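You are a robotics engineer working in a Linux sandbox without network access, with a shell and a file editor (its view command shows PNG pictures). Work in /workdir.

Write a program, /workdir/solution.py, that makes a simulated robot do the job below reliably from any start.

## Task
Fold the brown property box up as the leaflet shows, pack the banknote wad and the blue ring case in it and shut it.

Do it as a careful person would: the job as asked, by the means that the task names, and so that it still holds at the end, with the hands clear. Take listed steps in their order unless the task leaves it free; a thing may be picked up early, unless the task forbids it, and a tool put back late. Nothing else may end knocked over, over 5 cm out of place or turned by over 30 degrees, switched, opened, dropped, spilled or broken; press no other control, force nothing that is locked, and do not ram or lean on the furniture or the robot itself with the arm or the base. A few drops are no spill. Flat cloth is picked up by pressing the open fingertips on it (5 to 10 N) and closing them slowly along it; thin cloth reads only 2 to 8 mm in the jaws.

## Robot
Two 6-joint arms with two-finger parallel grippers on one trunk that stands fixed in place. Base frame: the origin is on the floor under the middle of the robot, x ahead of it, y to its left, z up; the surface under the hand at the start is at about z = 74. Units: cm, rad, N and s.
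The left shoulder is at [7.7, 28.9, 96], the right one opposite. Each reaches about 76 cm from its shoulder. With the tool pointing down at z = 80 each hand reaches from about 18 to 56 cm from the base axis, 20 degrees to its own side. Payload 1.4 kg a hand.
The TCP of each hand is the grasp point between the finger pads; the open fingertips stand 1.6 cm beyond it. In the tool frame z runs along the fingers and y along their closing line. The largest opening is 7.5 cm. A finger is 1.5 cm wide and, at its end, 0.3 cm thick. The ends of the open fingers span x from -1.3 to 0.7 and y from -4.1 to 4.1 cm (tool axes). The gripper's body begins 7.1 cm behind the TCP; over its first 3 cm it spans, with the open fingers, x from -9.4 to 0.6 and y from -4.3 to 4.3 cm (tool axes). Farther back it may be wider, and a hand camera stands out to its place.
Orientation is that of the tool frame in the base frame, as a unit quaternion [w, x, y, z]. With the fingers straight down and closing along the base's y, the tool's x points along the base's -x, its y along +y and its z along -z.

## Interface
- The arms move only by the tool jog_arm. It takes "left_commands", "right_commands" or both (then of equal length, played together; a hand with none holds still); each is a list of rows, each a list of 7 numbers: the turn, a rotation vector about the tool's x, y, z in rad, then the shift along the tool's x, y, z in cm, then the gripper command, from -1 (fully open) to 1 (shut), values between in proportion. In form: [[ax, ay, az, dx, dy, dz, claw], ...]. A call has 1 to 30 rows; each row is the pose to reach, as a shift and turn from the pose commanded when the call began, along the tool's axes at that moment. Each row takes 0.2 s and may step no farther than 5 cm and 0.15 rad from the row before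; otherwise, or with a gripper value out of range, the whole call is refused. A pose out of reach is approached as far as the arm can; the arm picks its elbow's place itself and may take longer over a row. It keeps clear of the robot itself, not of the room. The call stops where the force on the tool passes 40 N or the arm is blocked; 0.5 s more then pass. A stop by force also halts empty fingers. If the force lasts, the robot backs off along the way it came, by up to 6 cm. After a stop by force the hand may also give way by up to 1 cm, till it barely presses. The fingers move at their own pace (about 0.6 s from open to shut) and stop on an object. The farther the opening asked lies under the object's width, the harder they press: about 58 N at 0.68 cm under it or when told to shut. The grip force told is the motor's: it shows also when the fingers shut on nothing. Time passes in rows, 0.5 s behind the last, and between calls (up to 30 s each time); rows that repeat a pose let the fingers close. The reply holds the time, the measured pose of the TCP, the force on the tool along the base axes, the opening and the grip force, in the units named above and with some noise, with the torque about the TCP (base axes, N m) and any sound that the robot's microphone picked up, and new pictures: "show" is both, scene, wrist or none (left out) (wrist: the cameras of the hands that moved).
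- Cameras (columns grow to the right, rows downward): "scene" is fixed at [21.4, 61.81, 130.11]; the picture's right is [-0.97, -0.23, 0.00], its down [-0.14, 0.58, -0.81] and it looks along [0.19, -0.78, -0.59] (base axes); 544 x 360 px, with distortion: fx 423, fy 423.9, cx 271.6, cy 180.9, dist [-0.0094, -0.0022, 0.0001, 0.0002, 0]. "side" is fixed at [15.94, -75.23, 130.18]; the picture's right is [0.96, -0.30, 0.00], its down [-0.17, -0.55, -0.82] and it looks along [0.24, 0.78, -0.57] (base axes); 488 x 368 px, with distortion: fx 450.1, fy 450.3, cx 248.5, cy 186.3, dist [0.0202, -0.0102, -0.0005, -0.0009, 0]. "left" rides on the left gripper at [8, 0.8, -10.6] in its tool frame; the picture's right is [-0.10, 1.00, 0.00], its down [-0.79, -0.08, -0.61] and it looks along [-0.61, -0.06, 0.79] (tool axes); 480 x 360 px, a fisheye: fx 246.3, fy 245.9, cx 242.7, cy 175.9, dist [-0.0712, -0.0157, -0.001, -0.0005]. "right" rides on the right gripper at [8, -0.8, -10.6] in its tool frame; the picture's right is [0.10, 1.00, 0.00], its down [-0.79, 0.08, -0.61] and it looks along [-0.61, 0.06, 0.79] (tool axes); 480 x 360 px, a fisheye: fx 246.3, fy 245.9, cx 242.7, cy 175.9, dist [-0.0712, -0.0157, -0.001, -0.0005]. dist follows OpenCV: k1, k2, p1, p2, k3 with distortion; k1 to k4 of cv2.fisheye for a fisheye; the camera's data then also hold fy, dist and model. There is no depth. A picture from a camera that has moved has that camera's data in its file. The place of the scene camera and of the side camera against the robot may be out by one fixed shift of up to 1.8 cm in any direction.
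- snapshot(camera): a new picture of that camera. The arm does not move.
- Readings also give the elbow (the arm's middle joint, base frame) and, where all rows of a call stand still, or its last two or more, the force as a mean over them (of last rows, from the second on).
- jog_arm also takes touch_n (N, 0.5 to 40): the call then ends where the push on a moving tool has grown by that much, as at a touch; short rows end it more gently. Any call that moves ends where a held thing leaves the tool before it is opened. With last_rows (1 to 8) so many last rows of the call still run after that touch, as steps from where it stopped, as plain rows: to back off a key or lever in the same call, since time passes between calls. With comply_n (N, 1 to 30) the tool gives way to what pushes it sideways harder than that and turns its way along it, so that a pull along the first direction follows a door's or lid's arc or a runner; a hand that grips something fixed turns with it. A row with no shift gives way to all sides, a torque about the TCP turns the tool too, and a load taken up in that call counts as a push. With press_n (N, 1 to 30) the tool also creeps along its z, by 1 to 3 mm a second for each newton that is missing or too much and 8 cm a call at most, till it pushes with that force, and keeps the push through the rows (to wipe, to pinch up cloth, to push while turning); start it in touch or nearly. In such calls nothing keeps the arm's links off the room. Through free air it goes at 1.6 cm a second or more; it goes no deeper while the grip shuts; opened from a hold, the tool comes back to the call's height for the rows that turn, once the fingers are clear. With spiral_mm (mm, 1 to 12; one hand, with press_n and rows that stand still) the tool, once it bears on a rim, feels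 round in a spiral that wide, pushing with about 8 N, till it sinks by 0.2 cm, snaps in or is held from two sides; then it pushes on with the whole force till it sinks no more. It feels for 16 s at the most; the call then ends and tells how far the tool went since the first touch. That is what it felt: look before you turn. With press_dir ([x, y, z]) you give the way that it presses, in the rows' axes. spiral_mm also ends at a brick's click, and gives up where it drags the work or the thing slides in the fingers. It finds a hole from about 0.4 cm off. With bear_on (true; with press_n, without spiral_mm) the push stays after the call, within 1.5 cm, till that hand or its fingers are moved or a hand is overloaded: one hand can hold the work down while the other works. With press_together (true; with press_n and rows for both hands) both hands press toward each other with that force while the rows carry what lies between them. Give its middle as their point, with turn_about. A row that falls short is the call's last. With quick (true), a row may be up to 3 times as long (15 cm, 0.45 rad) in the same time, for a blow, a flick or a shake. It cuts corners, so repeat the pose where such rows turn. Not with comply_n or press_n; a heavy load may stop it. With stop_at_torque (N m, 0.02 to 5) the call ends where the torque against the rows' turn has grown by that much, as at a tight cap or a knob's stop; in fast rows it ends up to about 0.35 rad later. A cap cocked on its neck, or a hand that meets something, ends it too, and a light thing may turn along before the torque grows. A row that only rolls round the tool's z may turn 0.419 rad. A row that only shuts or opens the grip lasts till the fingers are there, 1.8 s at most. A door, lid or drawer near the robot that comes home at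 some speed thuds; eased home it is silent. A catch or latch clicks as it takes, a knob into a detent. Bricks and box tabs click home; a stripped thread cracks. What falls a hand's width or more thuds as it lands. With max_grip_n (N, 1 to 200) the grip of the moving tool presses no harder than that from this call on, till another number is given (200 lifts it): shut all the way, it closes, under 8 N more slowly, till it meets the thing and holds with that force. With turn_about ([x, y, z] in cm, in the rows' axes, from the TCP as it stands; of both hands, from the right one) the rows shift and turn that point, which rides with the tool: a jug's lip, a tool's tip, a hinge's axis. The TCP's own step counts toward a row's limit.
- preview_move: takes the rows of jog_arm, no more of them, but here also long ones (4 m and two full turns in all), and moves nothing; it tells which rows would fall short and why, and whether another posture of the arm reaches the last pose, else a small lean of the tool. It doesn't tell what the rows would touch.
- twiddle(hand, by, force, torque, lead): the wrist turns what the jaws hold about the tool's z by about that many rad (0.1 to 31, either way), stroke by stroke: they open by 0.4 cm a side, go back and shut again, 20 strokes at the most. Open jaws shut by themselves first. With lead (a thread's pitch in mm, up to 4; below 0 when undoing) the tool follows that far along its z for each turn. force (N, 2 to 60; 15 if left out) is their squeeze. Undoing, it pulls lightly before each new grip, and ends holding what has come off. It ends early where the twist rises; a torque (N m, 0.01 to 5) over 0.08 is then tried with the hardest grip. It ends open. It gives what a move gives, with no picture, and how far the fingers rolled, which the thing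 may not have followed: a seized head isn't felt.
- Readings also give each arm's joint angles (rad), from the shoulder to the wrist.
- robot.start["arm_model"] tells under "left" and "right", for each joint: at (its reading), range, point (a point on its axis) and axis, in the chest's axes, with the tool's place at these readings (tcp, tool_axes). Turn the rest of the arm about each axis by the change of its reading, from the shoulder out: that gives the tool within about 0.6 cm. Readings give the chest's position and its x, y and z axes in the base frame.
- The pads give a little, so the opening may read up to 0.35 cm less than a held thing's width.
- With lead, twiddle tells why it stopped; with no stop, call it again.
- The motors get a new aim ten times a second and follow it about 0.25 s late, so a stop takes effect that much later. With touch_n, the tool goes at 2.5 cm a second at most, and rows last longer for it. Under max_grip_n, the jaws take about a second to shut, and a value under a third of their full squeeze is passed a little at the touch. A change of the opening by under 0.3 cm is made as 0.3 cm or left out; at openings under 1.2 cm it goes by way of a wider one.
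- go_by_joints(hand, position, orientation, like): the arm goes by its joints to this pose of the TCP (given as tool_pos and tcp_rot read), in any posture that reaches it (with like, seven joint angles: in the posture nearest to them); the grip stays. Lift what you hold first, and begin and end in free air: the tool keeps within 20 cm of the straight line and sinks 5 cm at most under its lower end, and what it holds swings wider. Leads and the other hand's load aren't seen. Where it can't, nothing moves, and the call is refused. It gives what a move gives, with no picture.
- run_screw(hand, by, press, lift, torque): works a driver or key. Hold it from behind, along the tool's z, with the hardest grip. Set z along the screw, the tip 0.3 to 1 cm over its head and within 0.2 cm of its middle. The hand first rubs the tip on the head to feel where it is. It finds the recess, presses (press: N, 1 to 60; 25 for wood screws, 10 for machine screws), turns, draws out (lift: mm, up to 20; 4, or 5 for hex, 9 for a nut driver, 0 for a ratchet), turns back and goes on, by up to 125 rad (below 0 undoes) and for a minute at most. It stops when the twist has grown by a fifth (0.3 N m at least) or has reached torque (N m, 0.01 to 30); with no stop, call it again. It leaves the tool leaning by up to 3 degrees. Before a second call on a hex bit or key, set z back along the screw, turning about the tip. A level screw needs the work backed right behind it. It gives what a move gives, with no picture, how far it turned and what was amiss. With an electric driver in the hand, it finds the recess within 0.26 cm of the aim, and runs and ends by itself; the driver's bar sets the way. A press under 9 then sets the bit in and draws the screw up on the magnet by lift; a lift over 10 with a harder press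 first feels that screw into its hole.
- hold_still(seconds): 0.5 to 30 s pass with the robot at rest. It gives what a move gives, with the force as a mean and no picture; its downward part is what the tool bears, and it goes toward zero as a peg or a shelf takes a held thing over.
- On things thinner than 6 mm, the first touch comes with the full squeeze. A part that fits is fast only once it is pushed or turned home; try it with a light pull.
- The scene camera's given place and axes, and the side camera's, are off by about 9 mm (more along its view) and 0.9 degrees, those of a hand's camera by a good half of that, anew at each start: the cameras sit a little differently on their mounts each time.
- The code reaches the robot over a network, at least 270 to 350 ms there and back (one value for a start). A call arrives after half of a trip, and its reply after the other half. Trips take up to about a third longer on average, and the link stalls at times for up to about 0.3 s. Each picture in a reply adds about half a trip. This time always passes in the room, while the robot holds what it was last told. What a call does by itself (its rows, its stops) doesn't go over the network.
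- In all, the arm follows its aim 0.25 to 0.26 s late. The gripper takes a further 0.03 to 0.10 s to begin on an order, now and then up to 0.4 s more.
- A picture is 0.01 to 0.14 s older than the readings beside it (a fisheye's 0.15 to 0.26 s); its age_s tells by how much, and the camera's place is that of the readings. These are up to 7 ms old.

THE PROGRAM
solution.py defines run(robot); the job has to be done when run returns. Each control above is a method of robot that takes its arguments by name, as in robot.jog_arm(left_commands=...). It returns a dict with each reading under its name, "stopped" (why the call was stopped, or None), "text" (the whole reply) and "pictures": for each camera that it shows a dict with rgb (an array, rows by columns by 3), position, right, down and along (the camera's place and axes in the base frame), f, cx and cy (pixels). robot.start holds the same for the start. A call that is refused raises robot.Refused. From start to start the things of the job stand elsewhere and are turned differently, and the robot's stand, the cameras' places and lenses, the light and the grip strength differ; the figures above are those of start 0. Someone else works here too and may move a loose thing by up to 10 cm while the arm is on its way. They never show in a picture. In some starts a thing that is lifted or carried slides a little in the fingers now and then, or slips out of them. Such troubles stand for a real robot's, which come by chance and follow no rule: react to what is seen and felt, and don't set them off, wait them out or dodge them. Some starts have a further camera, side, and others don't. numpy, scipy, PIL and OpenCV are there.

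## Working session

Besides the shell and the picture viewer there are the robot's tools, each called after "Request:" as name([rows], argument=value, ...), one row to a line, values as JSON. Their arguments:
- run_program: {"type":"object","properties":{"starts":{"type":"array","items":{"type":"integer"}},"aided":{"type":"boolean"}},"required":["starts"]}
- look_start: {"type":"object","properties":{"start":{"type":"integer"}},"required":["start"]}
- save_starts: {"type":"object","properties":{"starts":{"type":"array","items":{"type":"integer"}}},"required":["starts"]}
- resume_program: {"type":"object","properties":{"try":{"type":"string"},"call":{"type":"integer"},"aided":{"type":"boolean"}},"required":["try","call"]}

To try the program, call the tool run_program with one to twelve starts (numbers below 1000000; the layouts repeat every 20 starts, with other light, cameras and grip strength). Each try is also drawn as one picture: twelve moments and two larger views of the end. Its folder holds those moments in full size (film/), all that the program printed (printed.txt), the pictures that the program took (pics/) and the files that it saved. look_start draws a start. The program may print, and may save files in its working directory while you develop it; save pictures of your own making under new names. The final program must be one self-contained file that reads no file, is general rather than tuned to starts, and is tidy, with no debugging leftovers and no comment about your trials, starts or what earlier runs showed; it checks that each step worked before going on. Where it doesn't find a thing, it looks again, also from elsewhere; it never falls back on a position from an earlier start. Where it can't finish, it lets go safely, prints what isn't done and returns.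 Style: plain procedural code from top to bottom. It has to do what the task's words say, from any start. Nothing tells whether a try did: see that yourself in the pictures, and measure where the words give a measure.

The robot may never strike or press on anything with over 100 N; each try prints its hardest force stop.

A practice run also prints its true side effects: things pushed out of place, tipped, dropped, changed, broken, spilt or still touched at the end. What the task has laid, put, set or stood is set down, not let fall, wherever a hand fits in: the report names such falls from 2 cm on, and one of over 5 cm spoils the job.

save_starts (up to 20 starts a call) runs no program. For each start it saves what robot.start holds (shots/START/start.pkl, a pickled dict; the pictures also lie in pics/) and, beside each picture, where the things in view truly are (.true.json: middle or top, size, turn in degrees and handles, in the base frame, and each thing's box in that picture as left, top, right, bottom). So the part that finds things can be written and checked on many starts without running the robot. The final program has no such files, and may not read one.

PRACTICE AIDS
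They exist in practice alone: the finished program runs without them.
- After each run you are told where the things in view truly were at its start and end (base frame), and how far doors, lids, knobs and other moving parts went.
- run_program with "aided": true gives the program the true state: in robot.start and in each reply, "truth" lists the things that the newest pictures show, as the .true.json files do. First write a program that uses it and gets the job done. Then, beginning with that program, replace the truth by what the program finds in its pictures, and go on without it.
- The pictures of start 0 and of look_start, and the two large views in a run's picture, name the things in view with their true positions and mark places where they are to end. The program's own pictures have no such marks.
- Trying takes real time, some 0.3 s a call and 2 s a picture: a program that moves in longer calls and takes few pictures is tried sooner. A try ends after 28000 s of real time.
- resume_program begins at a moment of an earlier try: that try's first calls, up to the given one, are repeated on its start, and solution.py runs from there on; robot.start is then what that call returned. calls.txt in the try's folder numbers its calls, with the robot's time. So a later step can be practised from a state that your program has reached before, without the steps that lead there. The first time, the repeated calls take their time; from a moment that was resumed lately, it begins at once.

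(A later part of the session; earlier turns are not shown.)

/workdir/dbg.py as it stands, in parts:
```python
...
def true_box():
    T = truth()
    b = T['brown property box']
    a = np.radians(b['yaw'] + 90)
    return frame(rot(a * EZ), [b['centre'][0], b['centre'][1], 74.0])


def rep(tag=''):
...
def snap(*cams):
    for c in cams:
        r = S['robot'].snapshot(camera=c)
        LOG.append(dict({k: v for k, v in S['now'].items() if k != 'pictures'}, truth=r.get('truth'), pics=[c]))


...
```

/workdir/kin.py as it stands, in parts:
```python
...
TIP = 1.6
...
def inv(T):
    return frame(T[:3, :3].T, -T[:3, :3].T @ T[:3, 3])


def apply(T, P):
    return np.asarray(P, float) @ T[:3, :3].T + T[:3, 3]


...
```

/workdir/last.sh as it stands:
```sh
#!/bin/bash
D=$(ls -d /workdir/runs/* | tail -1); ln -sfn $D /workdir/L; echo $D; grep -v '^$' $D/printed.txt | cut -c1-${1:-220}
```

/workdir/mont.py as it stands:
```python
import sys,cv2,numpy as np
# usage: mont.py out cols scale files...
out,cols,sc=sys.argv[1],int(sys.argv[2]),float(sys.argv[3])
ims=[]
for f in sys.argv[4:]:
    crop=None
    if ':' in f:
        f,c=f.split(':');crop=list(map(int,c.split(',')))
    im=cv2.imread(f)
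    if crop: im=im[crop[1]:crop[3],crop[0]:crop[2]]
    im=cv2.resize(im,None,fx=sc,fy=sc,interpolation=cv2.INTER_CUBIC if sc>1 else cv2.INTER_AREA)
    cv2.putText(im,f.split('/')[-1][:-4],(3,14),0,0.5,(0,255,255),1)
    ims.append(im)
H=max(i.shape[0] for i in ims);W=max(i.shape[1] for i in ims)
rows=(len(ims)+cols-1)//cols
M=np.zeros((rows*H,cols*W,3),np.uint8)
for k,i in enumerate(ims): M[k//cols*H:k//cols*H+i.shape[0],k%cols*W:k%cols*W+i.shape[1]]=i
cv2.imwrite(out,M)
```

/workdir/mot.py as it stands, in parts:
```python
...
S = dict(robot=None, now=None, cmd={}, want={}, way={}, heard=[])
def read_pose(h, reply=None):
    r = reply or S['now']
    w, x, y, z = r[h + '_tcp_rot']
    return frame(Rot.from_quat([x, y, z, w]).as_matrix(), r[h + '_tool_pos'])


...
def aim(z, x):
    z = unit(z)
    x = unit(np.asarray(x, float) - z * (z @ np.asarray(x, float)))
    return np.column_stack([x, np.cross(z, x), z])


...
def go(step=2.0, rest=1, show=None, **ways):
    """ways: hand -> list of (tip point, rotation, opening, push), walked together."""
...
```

```bash
cd /workdir; sed -i "/' ' \* 3000/d" dbg.py; ls L/pics/*.png | tr '\n' ' '; python3 mont.py v/a.png 2 3 $(for f in $(ls L/pics/*right.png | sed -n '2,3p'); do echo $f:130,80,350,230; done)
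```

```text
L/pics/000_left.png L/pics/000_right.png L/pics/000_scene.png L/pics/000_side.png L/pics/006_right.png L/pics/010_right.png L/pics/015_right.png L/pics/025_right.png L/pics/032_right.png 
```

View /workdir/v/a.png

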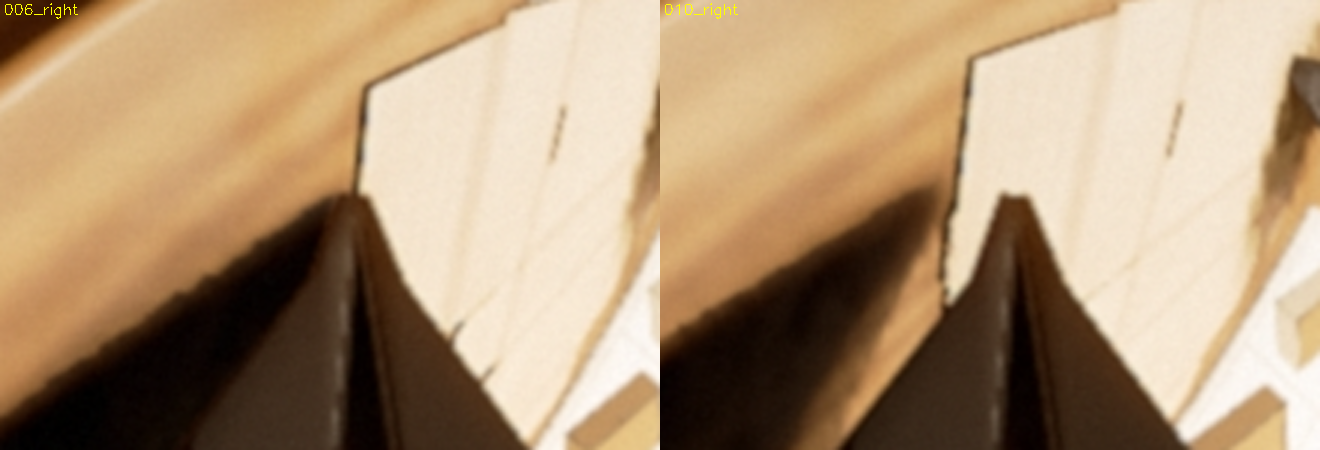

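```bash
cd /workdir; cat > e4.py <<'E'


def main(robot):
    B = true_box(); RB = B[:3, :3]
    W = lambda *p: apply(B, p)
    RL = RB @ aim([0.0, -0.5, -1], [-1, 0, 0])
    go(left=[(W(0, 5, 6), RL, 0), (W(0, 5, 0.3), RL, 0), (W(0, 5, 0.1), RL, 0, (0, 0, -15))], step=2); rep('down')
    for name, tilt, gap, xd in (('outer0', 0, 0, [-1, 0, 0]), ('outer-10', -10, 0, [-1, 0, 0]), ('outer10', 10, 0, [-1, 0, 0]), ('pad10', 10, 7.5, [-1, 0, 0]), ('pad20', 20, 7.5, [-1, 0, 0]), ('pad35', 35, 7.5, [-1, 0, 0]), ('flare', 0, 0, [0, -1, 0])):
        t = np.radians(tilt)
        R = RB @ aim([0, np.sin(t), -np.cos(t)], xd)
        off = R[:, 1] * gap / 2
        P = lambda *p: W(*p) + off
        go(right=[(P(-2.5, -20, 4), R, gap), (P(-2.5, -20, 0.3), R, gap), (P(-2.5, -20, 0.1), R, gap, (0, 0, -3))])
        z0 = apply(inv(B) @ read_pose('right'), [0, -gap / 2, TIP])[2]
        go(right=[(P(-2.5, -20, z0), R, gap, (0, 0, -1)), (P(-2.5, -18.9, z0), R, gap, RB @ (0, 1, -1)), (P(-2.5, -18.9, z0), R, gap, RB @ (0, 4, -1))], step=0.3)
        p = apply(inv(B) @ read_pose('right'), [0, -gap / 2, TIP])
        print(name, z0, p)
        for a in (8, 16, 25):
            c, s = np.cos(np.radians(a)), np.sin(np.radians(a))
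            go(right=[(P(p[0], p[1] + 5 - 5 * c, p[2] + 5 * s), R, gap, RB @ (0, 2 * c, -2 * s))], step=0.3); rep(f'a {a}')
        go(right=[(P(-2.5, -21, 2), R, gap)])
        rep('off')
E
cat kin.py mot.py dbg.py e4.py > solution.py
```

```text
(no output)
```

Request:
run_program(starts=[1], aided=true)

```text
start 1: the program ran to its end; ended at 89 s after 44 calls; force stops 0; side effects: property box is still touched; picture: runs/007_start1/film.png
truly, at the start (base frame, cm): brown property box middle [38.3, 1.5, 74.1], turned -107.0 degrees; banknote wad middle [44.1, 24.2, 74.9], turned -63.0 degrees; brown property box inside top [38.7, 1.4, 74.2], turned -107.0 degrees; blue ring case middle [49.2, -31.3, 75.2], turned 62.0 degrees; brown property box right wall top middle [34.2, -11.7, 74.1], turned to -0.0 degrees (shut 90.0, open 0.0); brown property box right inner wall middle [33.4, -14.3, 74.1], turned to -0.0 degrees (shut 90.0, open 0.0); brown property box right outer wall middle [35.0, -9.1, 74.1], turned to -0.0 degrees (shut 90.0, open 0.0); brown property box right front ear middle [28.4, -6.3, 74.1], turned to -0.0 degrees (shut 90.0, open 0.0); brown property box right back ear middle [42.1, -10.6, 74.1], turned to 0.0 degrees (shut 90.0, open 0.0); brown property box front wall middle [31.4, 3.7, 74.1], turned to 0.0 degrees (shut 90.0, open 0.0); brown property box back wall middle [45.4, -0.7, 74.1], turned to -0.0 degrees (shut 90.0, open 0.0); brown property box right lid wing middle [49.5, -12.1, 74.1], turned to 0.0 degrees (shut 90.0, open 0.0); brown property box lid middle [52.3, -2.9, 74.1], turned to -0.0 degrees (shut 90.0, open 0.0); brown property box left front ear middle [34.6, 13.6, 74.1], turned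 to -0.0 degrees (shut 90.0, open 0.0); brown property box left outer wall middle [41.7, 12.1, 74.1], turned to -0.0 degrees (shut 90.0, open 0.0); brown property box left back ear middle [48.3, 9.3, 74.1], turned to 0.0 degrees (shut 90.0, open 0.0)
truly, at the end (base frame, cm): brown property box middle [38.4, 1.6, 74.1], turned -107.0 degrees; banknote wad middle [44.1, 24.2, 74.9], turned -63.0 degrees; brown property box inside top [38.8, 1.5, 74.2], turned -107.0 degrees; blue ring case middle [49.2, -31.3, 75.2], turned 62.0 degrees; brown property box left outer wall middle [41.7, 12.2, 74.1], turned to 0.0 degrees (shut 90.0, open 0.0); brown property box right inner wall middle [33.5, -14.2, 74.3], turned to 1.1 degrees (shut 90.0, open 0.0); brown property box left wall top middle [42.5, 14.8, 74.1], turned to -0.0 degrees (shut 90.0, open 0.0); brown property box right wall top middle [34.3, -11.6, 74.2], turned to 1.3 degrees (shut 90.0, open 0.0); brown property box left front ear middle [34.6, 13.7, 74.1], turned to 0.0 degrees (shut 90.0, open 0.0); brown property box left back ear middle [48.4, 9.4, 74.1], turned to 0.0 degrees (shut 90.0, open 0.0); brown property box front wall middle [31.4, 3.8, 74.1], turned to 0.0 degrees (shut 90.0, open 0.0); brown property box back wall middle [45.4, -0.6, 74.1], turned to 0.0 degrees (shut 90.0, open 0.0); brown property box left inner wall middle [43.3, 17.3, 74.1], turned to -0.0 degrees (shut 90.0, open 0.0); brown property box right outer wall middle [35.1, -9.0, 74.1], turned to 0.5 degrees (shut 90.0, open 0.0); brown property box right front ear middle [28.5, -6.2, 74.1], turned to 0.0 degrees (shut 90.0, open 0.0); brown property box right back ear middle [42.2, -10.5, 74.1], turned to 0.0 degrees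 (shut 90.0, open 0.0)
truly, parts that move: brown property box right wall top turns from 90 (shut) to 0 (open) degrees: -0 at the start, -0 to 6.7 on the way, 1.3 at the end; brown property box right inner wall turns from 90 (shut) to 0 (open) degrees: -0 at the start, -0 to 6.4 on the way, 1.1 at the end; brown property box right outer wall turns from 90 (shut) to 0 (open) degrees: -0 at the start, -0 to 5.4 on the way, 0.5 at the end; brown property box right front ear turns from 90 (shut) to 0 (open) degrees: -0 at the start, -0 to -0 on the way, 0 at the end; brown property box right back ear turns from 90 (shut) to 0 (open) degrees: 0 at the start, 0 to 0 on the way, 0 at the end; brown property box front wall turns from 90 (shut) to 0 (open) degrees: 0 at the start, 0 to 0 on the way, 0 at the end; brown property box back wall turns from 90 (shut) to 0 (open) degrees: -0 at the start, -0 to -0 on the way, 0 at the end; brown property box right lid wing turns from 90 (shut) to 0 (open) degrees: 0 at the start, 0 to 0 on the way, 0 at the end
p 0.0
pad10 0.02705265770390275 [ -2.05 -18.32   0.11]
[23] a 8 t=48.2 box [38.4, 1.6, 74.1] y-107.0 t0 rI=1 rO=2 rT=1
      r tip [ -2.08 -14.71   1.35] err [ 0.03 -0.01 -0.1 ] F [-1.1 -2.2 -3. ] gap 7.5
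[24] a 16 t=49.8 box [38.4, 1.6, 74.1] y-107.0 t0 rI=2 rO=4 rT=3
      r tip [ -2.07 -14.65   1.95] err [ 0.05 -0.09 -0.19] F [-1.1 -2.5 -2.3] gap 7.5
[25] a 25 t=51.4 box [38.4, 1.6, 74.1] y-107.0 t0 rI=1 rT=1
      r tip [ -1.68 -13.73   3.  ] err [0.43 0.56 0.13] F [-0.5 -0.4 -1.3] gap 7.5
[26] off t=52.8 box [38.4, 1.6, 74.1] y-107.0 t0 rI=1 rT=1
      r tip [ -2.6  -17.46   2.63] err [-0.03 -0.03 -0.02] F [ 3.1  1.8 -1.2] gap 7.5
pad20 0.16155804054744305 [ -2.01 -18.31   0.45]
[29] a 8 t=59.1 box [38.4, 1.6, 74.1] y-107.0 t0 rI=1 rT=1
      r tip [ -1.37 -13.91   2.81] err [0.7  0.96 0.38] F [ 0.   0.3 -1.5] gap 7.5
[30] a 16 t=60.8 box [38.4, 1.6, 74.1] y-107.0 t0 rI=1 rT=1
      r tip [ -1.46 -13.86   3.33] err [0.62 0.86 0.21] F [ 0.4 -0.1 -3.3] gap 7.5
[31] a 25 t=62.4 box [38.4, 1.6, 74.1] y-107.0 t0 rI=1 rT=1
      r tip [ -1.49 -13.74   4.02] err [0.59 0.71 0.17] F [-0.1  0.3 -2.2] gap 7.5
[32] off t=63.8 box [38.4, 1.6, 74.1] y-107.0 t0 rI=1 rT=1
      r tip [ -2.5  -17.62   3.22] err [ 0.06 -0.01 -0.06] F [ 3.1  2.2 -1. ] gap 7.5
pad35 0.30087462267539955 [ -1.64 -18.     0.7 ]
[35] a 8 t=70.5 box [38.4, 1.6, 74.1] y-107.0 t0 rI=1
      r tip [ -1.13 -14.36   3.95] err [0.58 0.64 0.41] F [-0.6 -0.8 -3.1] gap 7.5
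[36] a 16 t=72.1 box [38.4, 1.6, 74.1] y-107.0 t0 rI=1
      r tip [ -1.19 -14.3    4.51] err [0.52 0.56 0.29] F [ 0.5 -0.1 -2.5] gap 7.5
[37] a 25 t=73.7 box [38.4, 1.6, 74.1] y-107.0 t0 rI=1
      r tip [ -1.28 -14.1    5.24] err [0.43 0.48 0.28] F [ 0.3 -1.3 -3.3] gap 7.5
[38] off t=75.1 box [38.4, 1.6, 74.1] y-107.0 t0 rI=1
      r tip [ -2.3  -18.02   4.15] err [0.26 0.04 0.  ] F [ 2.8 -0.1 -1.6] gap 7.5
flare -0.049968014425497254 [ -2.43 -19.01   0.04]
[41] a 8 t=84.1 box [38.4, 1.6, 74.1] y-107.0 t0 rI=1 rO=2 rT=1
      r tip [ -2.36 -19.2    0.7 ] err [ 0.13 -0.12 -0.04] F [-0.7 -0.7 -2.5] gap 0.0
[42] a 16 t=85.7 box [38.4, 1.6, 74.1] y-107.0 t0 rI=1 rT=1
      r tip [ -1.8  -17.91   1.54] err [0.7  1.03 0.12] F [ 0.1 -0.3 -1.5] gap 0.0
[43] a 25 t=87.3 box [38.4, 1.6, 74.1] y-107.0 t0 rI=1 rT=1
      r tip [ -1.76 -17.42   2.11] err [ 0.73  1.24 -0.04] F [ 0.5 -1.4 -3.1] gap 0.0
[44] off t=88.7 box [38.4, 1.6, 74.1] y-107.0 t0 rI=1 rT=1
      r tip [ -2.47 -21.05   1.98] err [ 0.1   0.08 -0.02] F [ 3.1  2.2 -1.6] gap 0.0
```

```bash
cd /workdir; ./last.sh | grep -v ' tip '
```

```text
/workdir/runs/007_start1
[2] down t=8.2 box [38.3, 1.5, 74.1] y-107.0 t0 
outer0 0.020012813466958157 [ -2.4  -18.56   0.09]
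[5] a 8 t=15.5 box [38.4, 1.5, 74.1] y-107.0 t0 rI=1 rO=1 rT=1
[6] a 16 t=17.1 box [38.4, 1.5, 74.1] y-107.0 t0 rI=1 rO=1 rT=1
[7] a 25 t=18.7 box [38.4, 1.5, 74.1] y-107.0 t0 rI=1 rO=1 rT=1
[8] off t=20.1 box [38.4, 1.5, 74.1] y-107.0 t0 rI=1 rO=1 rT=1
outer-10 -0.03601092885244417 [ -2.4  -18.67  -0.02]
[11] a 8 t=26.0 box [38.4, 1.5, 74.1] y-107.0 t0 rI=2 rO=2 rT=2
[12] a 16 t=27.6 box [38.4, 1.5, 74.1] y-107.0 t0 rI=4 rO=4 rT=4
[13] a 25 t=29.3 box [38.4, 1.5, 74.1] y-107.0 t0 rI=6 rO=5 rT=7
[14] off t=30.7 box [38.4, 1.5, 74.1] y-107.0 t0 
outer10 0.06291558464302027 [ -2.2  -18.54   0.18]
[17] a 8 t=37.2 box [38.4, 1.5, 74.1] y-107.0 t0 
[18] a 16 t=38.8 box [38.4, 1.5, 74.1] y-107.0 t0 
[19] a 25 t=40.4 box [38.4, 1.5, 74.1] y-107.0 t0 
[20] off t=41.8 box [38.4, 1.5, 74.1] y-107.0 t0 
pad10 0.02705265770390275 [ -2.05 -18.32   0.11]
[23] a 8 t=48.2 box [38.4, 1.6, 74.1] y-107.0 t0 rI=1 rO=2 rT=1
[24] a 16 t=49.8 box [38.4, 1.6, 74.1] y-107.0 t0 rI=2 rO=4 rT=3
[25] a 25 t=51.4 box [38.4, 1.6, 74.1] y-107.0 t0 rI=1 rT=1
[26] off t=52.8 box [38.4, 1.6, 74.1] y-107.0 t0 rI=1 rT=1
pad20 0.16155804054744305 [ -2.01 -18.31   0.45]
[29] a 8 t=59.1 box [38.4, 1.6, 74.1] y-107.0 t0 rI=1 rT=1
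[30] a 16 t=60.8 box [38.4, 1.6, 74.1] y-107.0 t0 rI=1 rT=1
[31] a 25 t=62.4 box [38.4, 1.6, 74.1] y-107.0 t0 rI=1 rT=1
[32] off t=63.8 box [38.4, 1.6, 74.1] y-107.0 t0 rI=1 rT=1
pad35 0.30087462267539955 [ -1.64 -18.     0.7 ]
[35] a 8 t=70.5 box [38.4, 1.6, 74.1] y-107.0 t0 rI=1
[36] a 16 t=72.1 box [38.4, 1.6, 74.1] y-107.0 t0 rI=1
[37] a 25 t=73.7 box [38.4, 1.6, 74.1] y-107.0 t0 rI=1
[38] off t=75.1 box [38.4, 1.6, 74.1] y-107.0 t0 rI=1
flare -0.049968014425497254 [ -2.43 -19.01   0.04]
[41] a 8 t=84.1 box [38.4, 1.6, 74.1] y-107.0 t0 rI=1 rO=2 rT=1
[42] a 16 t=85.7 box [38.4, 1.6, 74.1] y-107.0 t0 rI=1 rT=1
[43] a 25 t=87.3 box [38.4, 1.6, 74.1] y-107.0 t0 rI=1 rT=1
[44] off t=88.7 box [38.4, 1.6, 74.1] y-107.0 t0 rI=1 rT=1
```

```bash
cd /workdir; cat >> dbg.py <<'E'
        print('\n' * 3000 + '.')
E
cat > e4.py <<'E'


def main(robot):
    B = true_box(); RB = B[:3, :3]
    W = lambda *p: apply(B, p)
    RL = RB @ aim([0.0, -0.7, -1], [-1, 0, 0])
    go(left=[(W(0, 6, 6), RL, 0), (W(0, 6, 0.3), RL, 0), (W(0, 6, 0.1), RL, 0, (0, 0, -15))], step=2); rep('down')
    RT = lambda t: RB @ aim([0, np.sin(np.radians(t)), -np.cos(np.radians(t))], [-1, 0, 0])
    R = RT(-10)
    go(right=[(W(-2.5, -20, 4), R, 0), (W(-2.5, -20, 0.3), R, 0), (W(-2.5, -20, 0.1), R, 0, (0, 0, -3))])
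    z0 = apply(inv(B) @ read_pose('right'), [0, 0, TIP])[2]
    go(right=[(W(-2.5, -20, z0), R, 0, (0, 0, -2)), (W(-2.5, -18.9, z0), R, 0, RB @ (0, 2, -2)), (W(-2.5, -18.9, z0), R, 0, RB @ (0, 5, -2))], step=0.3)
    p = apply(inv(B) @ read_pose('right'), [0, 0, TIP])
    for a in (3, 6, 9, 12, 15, 18, 22):
        t = np.radians(a)
        d = np.array([5 * np.cos(t) + .45 * np.cos(2 * t) + 4.7 * np.cos(3 * t), 5 * np.sin(t) + .45 * np.sin(2 * t) + 4.7 * np.sin(3 * t)])
        R = RT(-10 + 2.7 * a)
        go(right=[(W(p[0], p[1] + 10.15 - d[0], p[2] + d[1]), R, 0, RB @ (0, .15 * d[0], -.15 * d[1]))], step=0.3); rep(f'a {a}')
    for v, z in ((14, 4), (14, 2.5), (17, 1), (21, 1), (16, 1), (12, 3), (16, 1), (10, 3.5), (15, 1), (8.5, 3.5), (14, 1), (7, 3.5), (14, 1), (5.5, 3), (14, 1), (8, 4), (5.5, 3), (4.5, 1.5), (8, 4), (14, 1)):
        go(right=[(W(0, -v, z), R, 0)], step=0.7); rep(f'v {v} z {z}')
    for i in range(3):
        S['now'] = robot.hold_still(seconds=10); rep()
    snap('right', 'left')
E
cat kin.py mot.py dbg.py e4.py > solution.py
```

```text
(no output)
```

Request:
run_program(starts=[1], aided=true)

```text
start 1: the program ran to its end; ended at 113 s after 36 calls; force stops 0; side effects: property box is still touched; picture: runs/008_start1/film.png
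truly, at the start (base frame, cm): brown property box middle [38.3, 1.5, 74.1], turned -107.0 degrees; banknote wad middle [44.1, 24.2, 74.9], turned -63.0 degrees; brown property box inside top [38.7, 1.4, 74.2], turned -107.0 degrees; blue ring case middle [49.2, -31.3, 75.2], turned 62.0 degrees; brown property box right wall top middle [34.2, -11.7, 74.1], turned to -0.0 degrees (shut 90.0, open 0.0); brown property box right inner wall middle [33.4, -14.3, 74.1], turned to -0.0 degrees (shut 90.0, open 0.0); brown property box right outer wall middle [35.0, -9.1, 74.1], turned to -0.0 degrees (shut 90.0, open 0.0); brown property box right front ear middle [28.4, -6.3, 74.1], turned to -0.0 degrees (shut 90.0, open 0.0); brown property box right back ear middle [42.1, -10.6, 74.1], turned to 0.0 degrees (shut 90.0, open 0.0); brown property box front wall middle [31.4, 3.7, 74.1], turned to 0.0 degrees (shut 90.0, open 0.0); brown property box back wall middle [45.4, -0.7, 74.1], turned to -0.0 degrees (shut 90.0, open 0.0); brown property box right lid wing middle [49.5, -12.1, 74.1], turned to 0.0 degrees (shut 90.0, open 0.0); brown property box lid middle [52.3, -2.9, 74.1], turned to -0.0 degrees (shut 90.0, open 0.0); brown property box left front ear middle [34.6, 13.6, 74.1], turned to -0.0 degrees (shut 90.0, open 0.0); brown property box left outer wall middle [41.7, 12.1, 74.1], turned to -0.0 degrees (shut 90.0, open 0.0); brown property box left back ear middle [48.3, 9.3, 74.1], turned to 0.0 degrees (shut 90.0, open 0.0)
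truly, at the end (base frame, cm): brown property box middle [38.3, 1.5, 74.1], turned -107.0 degrees; banknote wad middle [44.1, 24.2, 74.9], turned -63.0 degrees; brown property box inside top [38.7, 1.3, 74.2], turned -107.0 degrees; blue ring case middle [49.2, -31.3, 75.2], turned 62.0 degrees; brown property box left outer wall middle [41.7, 12.1, 74.1], turned to 0.0 degrees (shut 90.0, open 0.0); brown property box right outer wall middle [35.8, -6.8, 76.6], turned to 89.0 degrees (shut 90.0, open 0.0); brown property box left wall top middle [42.5, 14.7, 74.1], turned to -0.0 degrees (shut 90.0, open 0.0); brown property box right wall top middle [35.8, -6.8, 79.3], turned to 10.3 degrees (shut 90.0, open 0.0); brown property box left front ear middle [34.6, 13.6, 74.1], turned to 0.0 degrees (shut 90.0, open 0.0); brown property box left back ear middle [48.3, 9.3, 74.1], turned to 0.0 degrees (shut 90.0, open 0.0); brown property box right back ear middle [42.1, -10.6, 74.1], turned to -0.0 degrees (shut 90.0, open 0.0); brown property box right front ear middle [28.4, -6.3, 74.1], turned to -0.0 degrees (shut 90.0, open 0.0); brown property box left inner wall middle [43.3, 17.2, 74.1], turned to -0.0 degrees (shut 90.0, open 0.0); brown property box right inner wall middle [35.9, -6.3, 82.0], turned to 1.2 degrees (shut 90.0, open 0.0); brown property box front wall middle [31.4, 3.7, 74.1], turned to 0.0 degrees (shut 90.0, open 0.0); brown property box back wall middle [45.4, -0.7, 74.1], turned to 0.0 degrees (shut 90.0, open 0.0)
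truly, parts that move: brown property box right wall top turns from 90 (shut) to 0 (open) degrees: -0 at the start, -0 to 24.5 on the way, 10.3 at the end; brown property box right inner wall turns from 90 (shut) to 0 (open) degrees: -0 at the start, -0 to 14.5 on the way, 1.2 at the end; brown property box right outer wall turns from 90 (shut) to 0 (open) degrees: -0 at the start, -0 to 168.6 on the way, 89 at the end; brown property box right front ear turns from 90 (shut) to 0 (open) degrees: -0 at the start, -0 to -0 on the way, -0 at the end; brown property box right back ear turns from 90 (shut) to 0 (open) degrees: 0 at the start, 0 to 0 on the way, -0 at the end; brown property box front wall turns from 90 (shut) to 0 (open) degrees: 0 at the start, 0 to 0 on the way, 0 at the end; brown property box back wall turns from 90 (shut) to 0 (open) degrees: -0 at the start, -0 to -0 on the way, 0 at the end; brown property box right lid wing turns from 90 (shut) to 0 (open) degrees: 0 at the start, 0 to 0 on the way, 0 at the end







































































































































































































































































































































































































































































































































































































































































































































































































































































































































































































































































































































































































































































































































































































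


























































































































































































































































































































































































































































































































































































































































































































































































































































































































































































































































































































































































.
```

```bash
cd /workdir; ./last.sh | grep -v ' tip '
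```

```text
/workdir/runs/008_start1
[2] down t=8.0 box [38.3, 1.5, 74.1] y-107.0 t0 
[5] a 3 t=15.8 box [38.3, 1.5, 74.1] y-107.0 t0 rI=2 rO=3 rT=2
[6] a 6 t=17.6 box [38.3, 1.5, 74.1] y-107.0 t0 rI=4 rO=6 rT=4
[7] a 9 t=19.4 box [38.3, 1.5, 74.1] y-107.0 t0 rI=6 rO=9 rT=7
[8] a 12 t=21.2 box [38.3, 1.5, 74.1] y-107.0 t0 rI=10 rO=12 rT=10
[9] a 15 t=23.1 box [38.3, 1.5, 74.1] y-107.0 t0 rI=13 rO=13 rT=13
[10] a 18 t=24.9 box [38.3, 1.5, 74.1] y-107.0 t0 rI=14 rO=14 rT=23
[11] a 22 t=27.0 box [38.3, 1.5, 74.1] y-107.0 t0 rI=10 rO=24 rT=24
[12] v 14 z 4 t=29.3 box [38.3, 1.5, 74.1] y-107.0 t0 rI=9 rO=24 rT=22
[13] v 14 z 2.5 t=30.9 box [38.3, 1.5, 74.1] y-107.0 t0 rI=9 rO=20 rT=22
[14] v 17 z 1 t=32.9 box [38.3, 1.5, 74.1] y-107.0 t0 rI=1 rO=10 rT=11
[15] v 21 z 1 t=35.2 box [38.3, 1.5, 74.1] y-107.0 t0 rI=1 rO=10 rT=11
[16] v 16 z 1 t=37.8 box [38.3, 1.5, 74.1] y-107.0 t0 rI=3 rO=14 rT=13
[17] v 12 z 3 t=40.2 box [38.3, 1.5, 74.1] y-107.0 t0 rI=6 rO=37 rT=17
[18] v 16 z 1 t=42.7 box [38.3, 1.5, 74.1] y-107.0 t0 rI=2 rO=17 rT=11
[19] v 10 z 3.5 t=45.7 box [38.3, 1.5, 74.1] y-107.0 t0 rI=1 rO=56 rT=10
[20] v 15 z 1 t=48.3 box [38.3, 1.5, 74.1] y-107.0 t0 rI=1 rO=25 rT=11
[21] v 8.5 z 3.5 t=51.4 box [38.3, 1.5, 74.1] y-107.0 t0 rI=1 rO=82 rT=10
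[22] v 14 z 1 t=54.2 box [38.3, 1.5, 74.1] y-107.0 t0 rI=1 rO=39 rT=10
[23] v 7 z 3.5 t=57.5 box [38.3, 1.5, 74.1] y-107.0 t0 rI=1 rO=116 rT=11
[24] v 14 z 1 t=60.7 box [38.3, 1.5, 74.1] y-107.0 t0 rI=1 rO=57 rT=11
[25] v 5.5 z 3 t=64.3 box [38.3, 1.5, 74.1] y-107.0 t0 rI=1 rO=142 rT=10
[26] v 14 z 1 t=68.0 box [38.3, 1.5, 74.1] y-107.0 t0 rI=1 rO=73 rT=10
[27] v 8 z 4 t=71.0 box [38.3, 1.5, 74.1] y-107.0 t0 rI=1 rO=99 rT=10
[28] v 5.5 z 3 t=72.9 box [38.3, 1.5, 74.1] y-107.0 t0 rI=1 rO=140 rT=10
[29] v 4.5 z 1.5 t=74.5 box [38.3, 1.5, 74.1] y-107.0 t0 rI=1 rO=169 rT=10
[30] v 8 z 4 t=76.9 box [38.3, 1.5, 74.1] y-107.0 t0 rI=1 rO=100 rT=10
[31] v 14 z 1 t=80.0 box [38.3, 1.5, 74.1] y-107.0 t0 rI=1 rO=89 rT=10
[31]  t=90.8 box [38.3, 1.5, 74.1] y-107.0 t0 rI=1 rO=89 rT=10
[31]  t=101.6 box [38.3, 1.5, 74.1] y-107.0 t0 rI=1 rO=89 rT=10
[31]  t=112.4 box [38.3, 1.5, 74.1] y-107.0 t0 rI=1 rO=89 rT=10
.
```

```bash
cd /workdir
python3 mont.py v/a.png 3 1 $(ls L/pics/*.png | tail -2) L/film/11*
sed -i "s/    for v, z in ((14, 4), (14, 2.5).*/    for v, z in ((14, 4), (14, 2.5), (17, 1), (14, 1), (8.5, 3.5), (14, 1), (8.5, 3.5), (5.5, 3), (8, 4), (14, 1), (8, 4), (5.5, 3), (4.5, 1.0), (8, 4), (14, 1)):/; s/for i in range(3):/for i in range(0):/; /snap('right', 'left')/d" e4.py
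cat >> e4.py <<'E'
    R = RT(0)
    go(right=[(W(0, -14, 13), R, 0), (W(0, -4, 13), R, 0), (W(0, -4, 4), R, 0)])
    for v, z in ((10, 4), (4, 4), (12, 2.5), (4, 4), (12, 2.5), (12.5, 0.3), (12, 2.5), (4, 4)):
        go(right=[(W(0, -v, z), R, 0)], step=1); rep(f'back v {v} z {z}')
E
sed -i "/3000/d" dbg.py; cat >> dbg.py <<'E'
        open('out.txt', 'w').write(OUT.getvalue())


import io, builtins
OUT = io.StringIO()


def print(*a, **k):
    builtins.print(*a, **k, file=OUT)
E
sed -i 's/printed.txt/out.txt/' last.sh
cat kin.py mot.py dbg.py e4.py > solution.py
```

```text
(no output)
```

View /workdir/v/a.png

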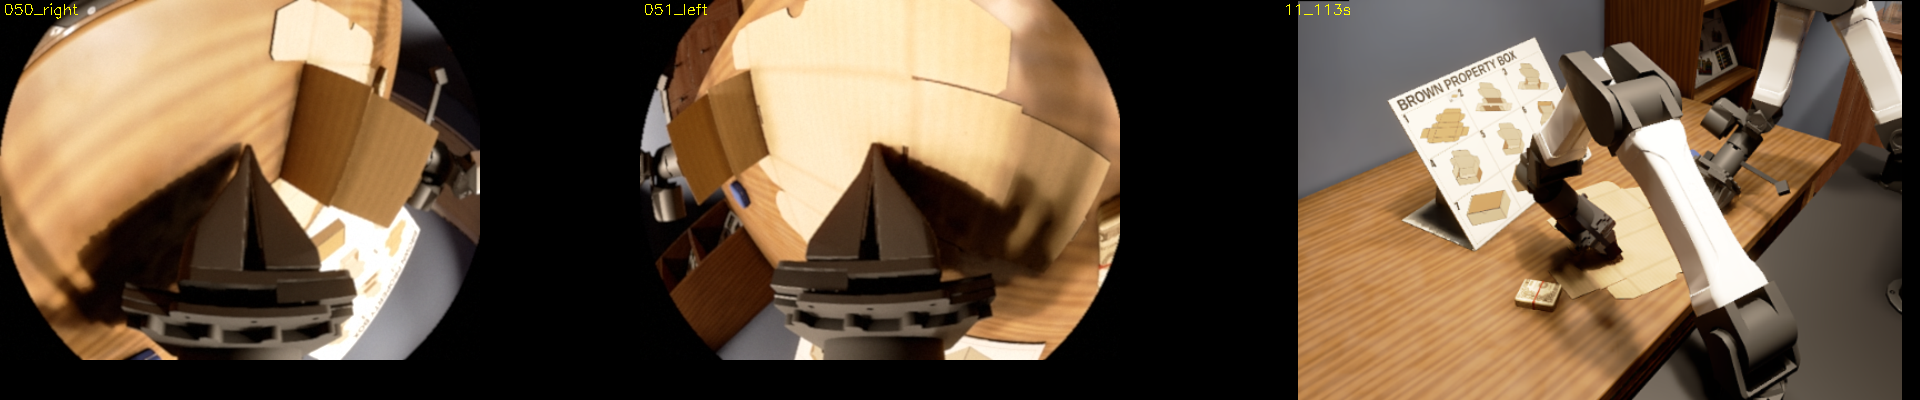

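Request:
run_program(starts=[21,10,11], aided=true)

```text
start 21: the program ran to its end; ended at 90 s after 35 calls; force stops 0; side effects: property box is still touched; picture: runs/009_start21/film.png
truly, at the start (base frame, cm): brown property box middle [38.3, 1.5, 74.1], turned -107.0 degrees; banknote wad middle [44.1, 24.2, 74.9], turned -63.0 degrees; brown property box inside top [38.7, 1.4, 74.2], turned -107.0 degrees; blue ring case middle [49.2, -31.3, 75.2], turned 62.0 degrees; brown property box right inner wall middle [33.4, -14.3, 74.1], turned to -0.0 degrees (shut 90.0, open 0.0); brown property box right wall top middle [34.2, -11.7, 74.1], turned to -0.0 degrees (shut 90.0, open 0.0); brown property box right outer wall middle [35.0, -9.1, 74.1], turned to -0.0 degrees (shut 90.0, open 0.0); brown property box right front ear middle [28.4, -6.3, 74.1], turned to -0.0 degrees (shut 90.0, open 0.0); brown property box right back ear middle [42.1, -10.6, 74.1], turned to 0.0 degrees (shut 90.0, open 0.0); brown property box front wall middle [31.4, 3.7, 74.1], turned to 0.0 degrees (shut 90.0, open 0.0); brown property box right lid wing middle [49.5, -12.1, 74.1], turned to 0.0 degrees (shut 90.0, open 0.0); brown property box back wall middle [45.4, -0.7, 74.1], turned to -0.0 degrees (shut 90.0, open 0.0); brown property box lid middle [52.3, -2.9, 74.1], turned to -0.0 degrees (shut 90.0, open 0.0); brown property box left front ear middle [34.6, 13.6, 74.1], turned to -0.0 degrees (shut 90.0, open 0.0); brown property box left outer wall middle [41.7, 12.1, 74.1], turned to -0.0 degrees (shut 90.0, open 0.0); brown property box left back ear middle [48.3, 9.3, 74.1], turned to 0.0 degrees (shut 90.0, open 0.0)
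truly, at the end (base frame, cm): brown property box middle [38.3, 1.5, 74.1], turned -107.0 degrees; banknote wad middle [44.1, 24.2, 74.9], turned -63.0 degrees; brown property box inside top [38.7, 1.4, 74.2], turned -107.0 degrees; blue ring case middle [49.2, -31.3, 75.2], turned 62.0 degrees; brown property box left outer wall middle [41.7, 12.1, 74.1], turned to 0.0 degrees (shut 90.0, open 0.0); brown property box left wall top middle [42.5, 14.7, 74.1], turned to -0.0 degrees (shut 90.0, open 0.0); brown property box left front ear middle [34.6, 13.6, 74.1], turned to 0.0 degrees (shut 90.0, open 0.0); brown property box left back ear middle [48.3, 9.3, 74.1], turned to 0.0 degrees (shut 90.0, open 0.0); brown property box right outer wall middle [35.0, -9.1, 74.1], turned to -0.0 degrees (shut 90.0, open 0.0); brown property box left inner wall middle [43.3, 17.2, 74.1], turned to -0.0 degrees (shut 90.0, open 0.0); brown property box back wall middle [45.4, -0.7, 74.1], turned to 0.0 degrees (shut 90.0, open 0.0); brown property box front wall middle [31.4, 3.7, 74.1], turned to 0.0 degrees (shut 90.0, open 0.0); brown property box right back ear middle [42.1, -10.6, 74.1], turned to 0.0 degrees (shut 90.0, open 0.0); brown property box right wall top middle [34.2, -11.7, 74.1], turned to 0.7 degrees (shut 90.0, open 0.0); brown property box right front ear middle [28.4, -6.3, 74.1], turned to 0.0 degrees (shut 90.0, open 0.0); brown property box right inner wall middle [33.4, -14.3, 74.2], turned to 0.9 degrees (shut 90.0, open 0.0)
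truly, parts that move: brown property box right inner wall turns from 90 (shut) to 0 (open) degrees: -0 at the start, -0 to 2.1 on the way, 0.9 at the end; brown property box right wall top turns from 90 (shut) to 0 (open) degrees: -0 at the start, -0 to 2.3 on the way, 0.7 at the end; brown property box right outer wall turns from 90 (shut) to 0 (open) degrees: -0 at the start, -0 to 3 on the way, -0 at the end; brown property box right front ear turns from 90 (shut) to 0 (open) degrees: -0 at the start, -0 to -0 on the way, 0 at the end; brown property box right back ear turns from 90 (shut) to 0 (open) degrees: 0 at the start, 0 to 0 on the way, 0 at the end; brown property box front wall turns from 90 (shut) to 0 (open) degrees: 0 at the start, 0 to 0 on the way, 0 at the end; brown property box right lid wing turns from 90 (shut) to 0 (open) degrees: 0 at the start, 0 to 0 on the way, 0 at the end; brown property box back wall turns from 90 (shut) to 0 (open) degrees: -0 at the start, -0 to -0 on the way, 0 at the end

start 10: the program ran to its end; ended at 90 s after 35 calls; force stops 0; side effects: property box is still touched; picture: runs/009_start10/film.png
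truly, at the start (base frame, cm): brown property box middle [40.6, -7.8, 74.1], turned -108.0 degrees; banknote wad middle [50.8, 20.9, 74.9], turned 100.0 degrees; brown property box inside top [41.0, -7.9, 74.2], turned -108.0 degrees; blue ring case middle [49.7, -38.1, 75.2], turned 87.0 degrees; brown property box right inner wall middle [35.4, -23.5, 74.1], turned to -0.0 degrees (shut 90.0, open 0.0); brown property box right wall top middle [36.3, -20.9, 74.1], turned to -0.0 degrees (shut 90.0, open 0.0); brown property box left inner wall middle [45.8, 7.9, 74.1], turned to -0.0 degrees (shut 90.0, open 0.0); brown property box left front ear middle [37.0, 4.3, 74.1], turned to -0.0 degrees (shut 90.0, open 0.0)
truly, at the end (base frame, cm): brown property box middle [40.6, -7.8, 74.1], turned -108.0 degrees; banknote wad middle [50.8, 20.9, 74.9], turned 100.0 degrees; brown property box inside top [40.9, -8.0, 74.2], turned -108.0 degrees; blue ring case middle [49.7, -38.1, 75.2], turned 87.0 degrees; brown property box left outer wall middle [44.0, 2.7, 74.1], turned to 0.0 degrees (shut 90.0, open 0.0); brown property box left wall top middle [44.9, 5.3, 74.1], turned to -0.0 degrees (shut 90.0, open 0.0); brown property box left back ear middle [50.6, -0.2, 74.1], turned to 0.0 degrees (shut 90.0, open 0.0); brown property box left front ear middle [37.0, 4.3, 74.1], turned to 0.0 degrees (shut 90.0, open 0.0); brown property box left inner wall middle [45.7, 7.8, 74.1], turned to -0.0 degrees (shut 90.0, open 0.0); brown property box right outer wall middle [37.1, -18.4, 74.1], turned to 0.4 degrees (shut 90.0, open 0.0); brown property box back wall middle [47.6, -10.1, 74.1], turned to 0.0 degrees (shut 90.0, open 0.0); brown property box front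 wall middle [33.6, -5.5, 74.1], turned to 0.0 degrees (shut 90.0, open 0.0); brown property box right back ear middle [44.1, -20.0, 74.1], turned to 0.0 degrees (shut 90.0, open 0.0); brown property box right front ear middle [30.5, -15.5, 74.1], turned to -0.0 degrees (shut 90.0, open 0.0); brown property box right wall top middle [36.2, -21.0, 74.1], turned to 1.1 degrees (shut 90.0, open 0.0); brown property box right inner wall middle [35.4, -23.5, 74.3], turned to 1.2 degrees (shut 90.0, open 0.0)
truly, parts that move: brown property box right inner wall turns from 90 (shut) to 0 (open) degrees: -0 at the start, -0 to 1.2 on the way, 1.2 at the end; brown property box right wall top turns from 90 (shut) to 0 (open) degrees: -0 at the start, -0 to 1.1 on the way, 1.1 at the end; brown property box left inner wall turns from 90 (shut) to 0 (open) degrees: -0 at the start, -0 to -0 on the way, -0 at the end; brown property box left front ear turns from 90 (shut) to 0 (open) degrees: -0 at the start, -0 to -0 on the way, 0 at the end; brown property box left outer wall turns from 90 (shut) to 0 (open) degrees: 0 at the start, 0 to 0 on the way, 0 at the end; brown property box left wall top turns from 90 (shut) to 0 (open) degrees: -0 at the start, -0 to -0 on the way, -0 at the end; brown property box left back ear turns from 90 (shut) to 0 (open) degrees: 0 at the start, 0 to 0 on the way, 0 at the end; brown property box back wall turns from 90 (shut) to 0 (open) degrees: 0 at the start, 0 to 0 on the way, 0 at the end

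start 11: the program ran to its end; ended at 87 s after 34 calls; force stops 0; side effects: property box is still touched; picture: runs/009_start11/film.png
truly, at the start (base frame, cm): brown property box middle [37.8, -10.2, 74.1], turned -91.0 degrees; banknote wad middle [52.8, 23.2, 74.9], turned -58.0 degrees; brown property box inside top [38.2, -10.2, 74.2], turned -91.0 degrees; blue ring case middle [45.7, -34.1, 75.2], turned 108.0 degrees; brown property box left front ear middle [30.9, 0.4, 74.1], turned to -0.0 degrees (shut 90.0, open 0.0); brown property box left inner wall middle [38.2, 6.3, 74.1], turned to -0.0 degrees (shut 90.0, open 0.0); brown property box left wall top middle [38.1, 3.6, 74.1], turned to -0.0 degrees (shut 90.0, open 0.0); brown property box left outer wall middle [38.1, 0.9, 74.1], turned to -0.0 degrees (shut 90.0, open 0.0); brown property box front wall middle [30.5, -10.0, 74.1], turned to 0.0 degrees (shut 90.0, open 0.0); brown property box left back ear middle [45.2, 0.0, 74.1], turned to 0.0 degrees (shut 90.0, open 0.0); brown property box back wall middle [45.2, -10.4, 74.1], turned to -0.0 degrees (shut 90.0, open 0.0); brown property box left lid wing middle [52.8, -1.0, 74.1], turned to 0.0 degrees (shut 90.0, open 0.0); brown property box right front ear middle [30.4, -20.5, 74.1], turned to -0.0 degrees (shut 90.0, open 0.0); brown property box right inner wall middle [37.4, -26.7, 74.1], turned to -0.0 degrees (shut 90.0, open 0.0); brown property box right outer wall middle [37.6, -21.3, 74.1], turned to -0.0 degrees (shut 90.0, open 0.0); brown property box lid middle [52.4, -10.6, 74.1], turned to -0.0 degrees (shut 90.0, open 0.0)
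truly, at the end (base frame, cm): brown property box middle [37.8, -10.2, 74.1], turned -91.0 degrees; banknote wad middle [52.8, 23.2, 74.9], turned -58.0 degrees; brown property box inside top [38.2, -10.3, 74.2], turned -91.0 degrees; blue ring case middle [45.7, -34.1, 75.2], turned 108.0 degrees; brown property box left outer wall middle [38.1, 0.9, 74.1], turned to 0.0 degrees (shut 90.0, open 0.0); brown property box left wall top middle [38.1, 3.6, 74.1], turned to -0.0 degrees (shut 90.0, open 0.0); brown property box left back ear middle [45.2, 0.0, 74.1], turned to 0.0 degrees (shut 90.0, open 0.0); brown property box left front ear middle [30.9, 0.3, 74.1], turned to -0.0 degrees (shut 90.0, open 0.0); brown property box left inner wall middle [38.2, 6.2, 74.1], turned to -0.0 degrees (shut 90.0, open 0.0); brown property box right outer wall middle [37.5, -21.3, 74.1], turned to -0.0 degrees (shut 90.0, open 0.0); brown property box back wall middle [45.2, -10.4, 74.1], turned to 0.0 degrees (shut 90.0, open 0.0); brown property box front wall middle [30.5, -10.1, 74.1], turned to 0.0 degrees (shut 90.0, open 0.0); brown property box right back ear middle [44.7, -20.8, 74.1], turned to 0.0 degrees (shut 90.0, open 0.0); brown property box right wall top middle [37.5, -24.1, 74.1], turned to 0.8 degrees (shut 90.0, open 0.0); brown property box right front ear middle [30.4, -20.5, 74.1], turned to 0.0 degrees (shut 90.0, open 0.0); brown property box right inner wall middle [37.4, -26.7, 74.2], turned to 0.9 degrees (shut 90.0, open 0.0)
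truly, parts that move: brown property box left front ear turns from 90 (shut) to 0 (open) degrees: -0 at the start, -0 to -0 on the way, -0 at the end; brown property box left inner wall turns from 90 (shut) to 0 (open) degrees: -0 at the start, -0 to -0 on the way, -0 at the end; brown property box left wall top turns from 90 (shut) to 0 (open) degrees: -0 at the start, -0 to -0 on the way, -0 at the end; brown property box left outer wall turns from 90 (shut) to 0 (open) degrees: -0 at the start, -0 to -0 on the way, 0 at the end; brown property box front wall turns from 90 (shut) to 0 (open) degrees: 0 at the start, 0 to 0 on the way, 0 at the end; brown property box left back ear turns from 90 (shut) to 0 (open) degrees: 0 at the start, 0 to 0 on the way, 0 at the end; brown property box back wall turns from 90 (shut) to 0 (open) degrees: -0 at the start, -0 to -0 on the way, 0 at the end; brown property box left lid wing turns from 90 (shut) to 0 (open) degrees: 0 at the start, 0 to 0 on the way, 0 at the end
```

```bash
cd /workdir; for d in runs/009*; do echo $d; grep -v ' tip ' $d/out.txt | sed 's/t=.* t[0-9]* //; s/^\[[0-9]*\]//' | tr '\n' ';'; echo; done
```

```text
runs/009_start10
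 down ; a 3 rI=1 rT=1; a 6 rI=1 rT=1; a 9 rI=1 rT=1; a 12 rI=1 rT=1; a 15 rI=1 rT=1; a 18 rI=1 rT=1; a 22 rI=1 rT=1; v 14 z 4 rI=1 rT=1; v 14 z 2.5 rI=1 rT=1; v 17 z 1 rI=1 rT=1; v 14 z 1 rI=1 rT=1; v 8.5 z 3.5 rI=1 rT=1; v 14 z 1 rI=1 rT=1; v 8.5 z 3.5 rI=1 rT=1; v 5.5 z 3 rI=1 rT=1; v 8 z 4 rI=1 rT=1; v 14 z 1 rI=1 rT=1; v 8 z 4 rI=1 rT=1; v 5.5 z 3 rI=1 rT=1; v 4.5 z 1.0 rI=1 rT=1; v 8 z 4 rI=1 rT=1; v 14 z 1 rI=1 rT=1; back v 10 z 4 rI=1 rT=1; back v 4 z 4 rI=1 rT=1; back v 12 z 2.5 rI=1 rT=1; back v 4 z 4 rI=1 rT=1; back v 12 z 2.5 rI=1 rT=1; back v 12.5 z 0.3 rI=1 rT=1; back v 12 z 2.5 rI=1 rT=1; back v 4 z 4 rI=1 rT=1;
runs/009_start11
 down ; a 3 rI=2 rO=3 rT=2; a 6 rI=1 rT=1; a 9 rI=1 rT=1; a 12 rI=1 rT=1; a 15 rI=1 rT=1; a 18 rI=1 rT=1; a 22 rI=1 rT=1; v 14 z 4 rI=1 rT=1; v 14 z 2.5 rI=1 rT=1; v 17 z 1 rI=1 rT=1; v 14 z 1 rI=1 rT=1; v 8.5 z 3.5 rI=1 rT=1; v 14 z 1 rI=1 rT=1; v 8.5 z 3.5 rI=1 rT=1; v 5.5 z 3 rI=1 rT=1; v 8 z 4 rI=1 rT=1; v 14 z 1 rI=1 rT=1; v 8 z 4 rI=1 rT=1; v 5.5 z 3 rI=1 rT=1; v 4.5 z 1.0 rI=1 rT=1; v 8 z 4 rI=1 rT=1; v 14 z 1 rI=1 rT=1; back v 10 z 4 rI=1 rT=1; back v 4 z 4 rI=1 rT=1; back v 12 z 2.5 rI=1 rT=1; back v 4 z 4 rI=1 rT=1; back v 12 z 2.5 rI=1 rT=1; back v 12.5 z 0.3 rI=1 rT=1; back v 12 z 2.5 rI=1 rT=1; back v 4 z 4 rI=1 rT=1;
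runs/009_start21
 down ; a 3 rI=2 rO=3 rT=2; a 6 rI=1 rT=1; a 9 rI=1 rT=1; a 12 rI=1 rT=1; a 15 rI=1 rT=1; a 18 rI=1 rT=1; a 22 rI=1 rT=1; v 14 z 4 rI=1 rT=1; v 14 z 2.5 rI=1 rT=1; v 17 z 1 rI=1 rT=1; v 14 z 1 rI=1 rT=1; v 8.5 z 3.5 rI=1 rT=1; v 14 z 1 rI=1 rT=1; v 8.5 z 3.5 rI=1 rT=1; v 5.5 z 3 rI=1 rT=1; v 8 z 4 rI=1 rT=1; v 14 z 1 rI=1 rT=1; v 8 z 4 rI=1 rT=1; v 5.5 z 3 rI=1 rT=1; v 4.5 z 1.0 rI=1 rT=1; v 8 z 4 rI=1 rT=1; v 14 z 1 rI=1 rT=1; back v 10 z 4 rI=1 rT=1; back v 4 z 4 rI=1 rT=1; back v 12 z 2.5 rI=1 rT=1; back v 4 z 4 rI=1 rT=1; back v 12 z 2.5 rI=1 rT=1; back v 12.5 z 0.3 rI=1 rT=1; back v 12 z 2.5 rI=1 rT=1; back v 4 z 4 rI=1 rT=1;
```

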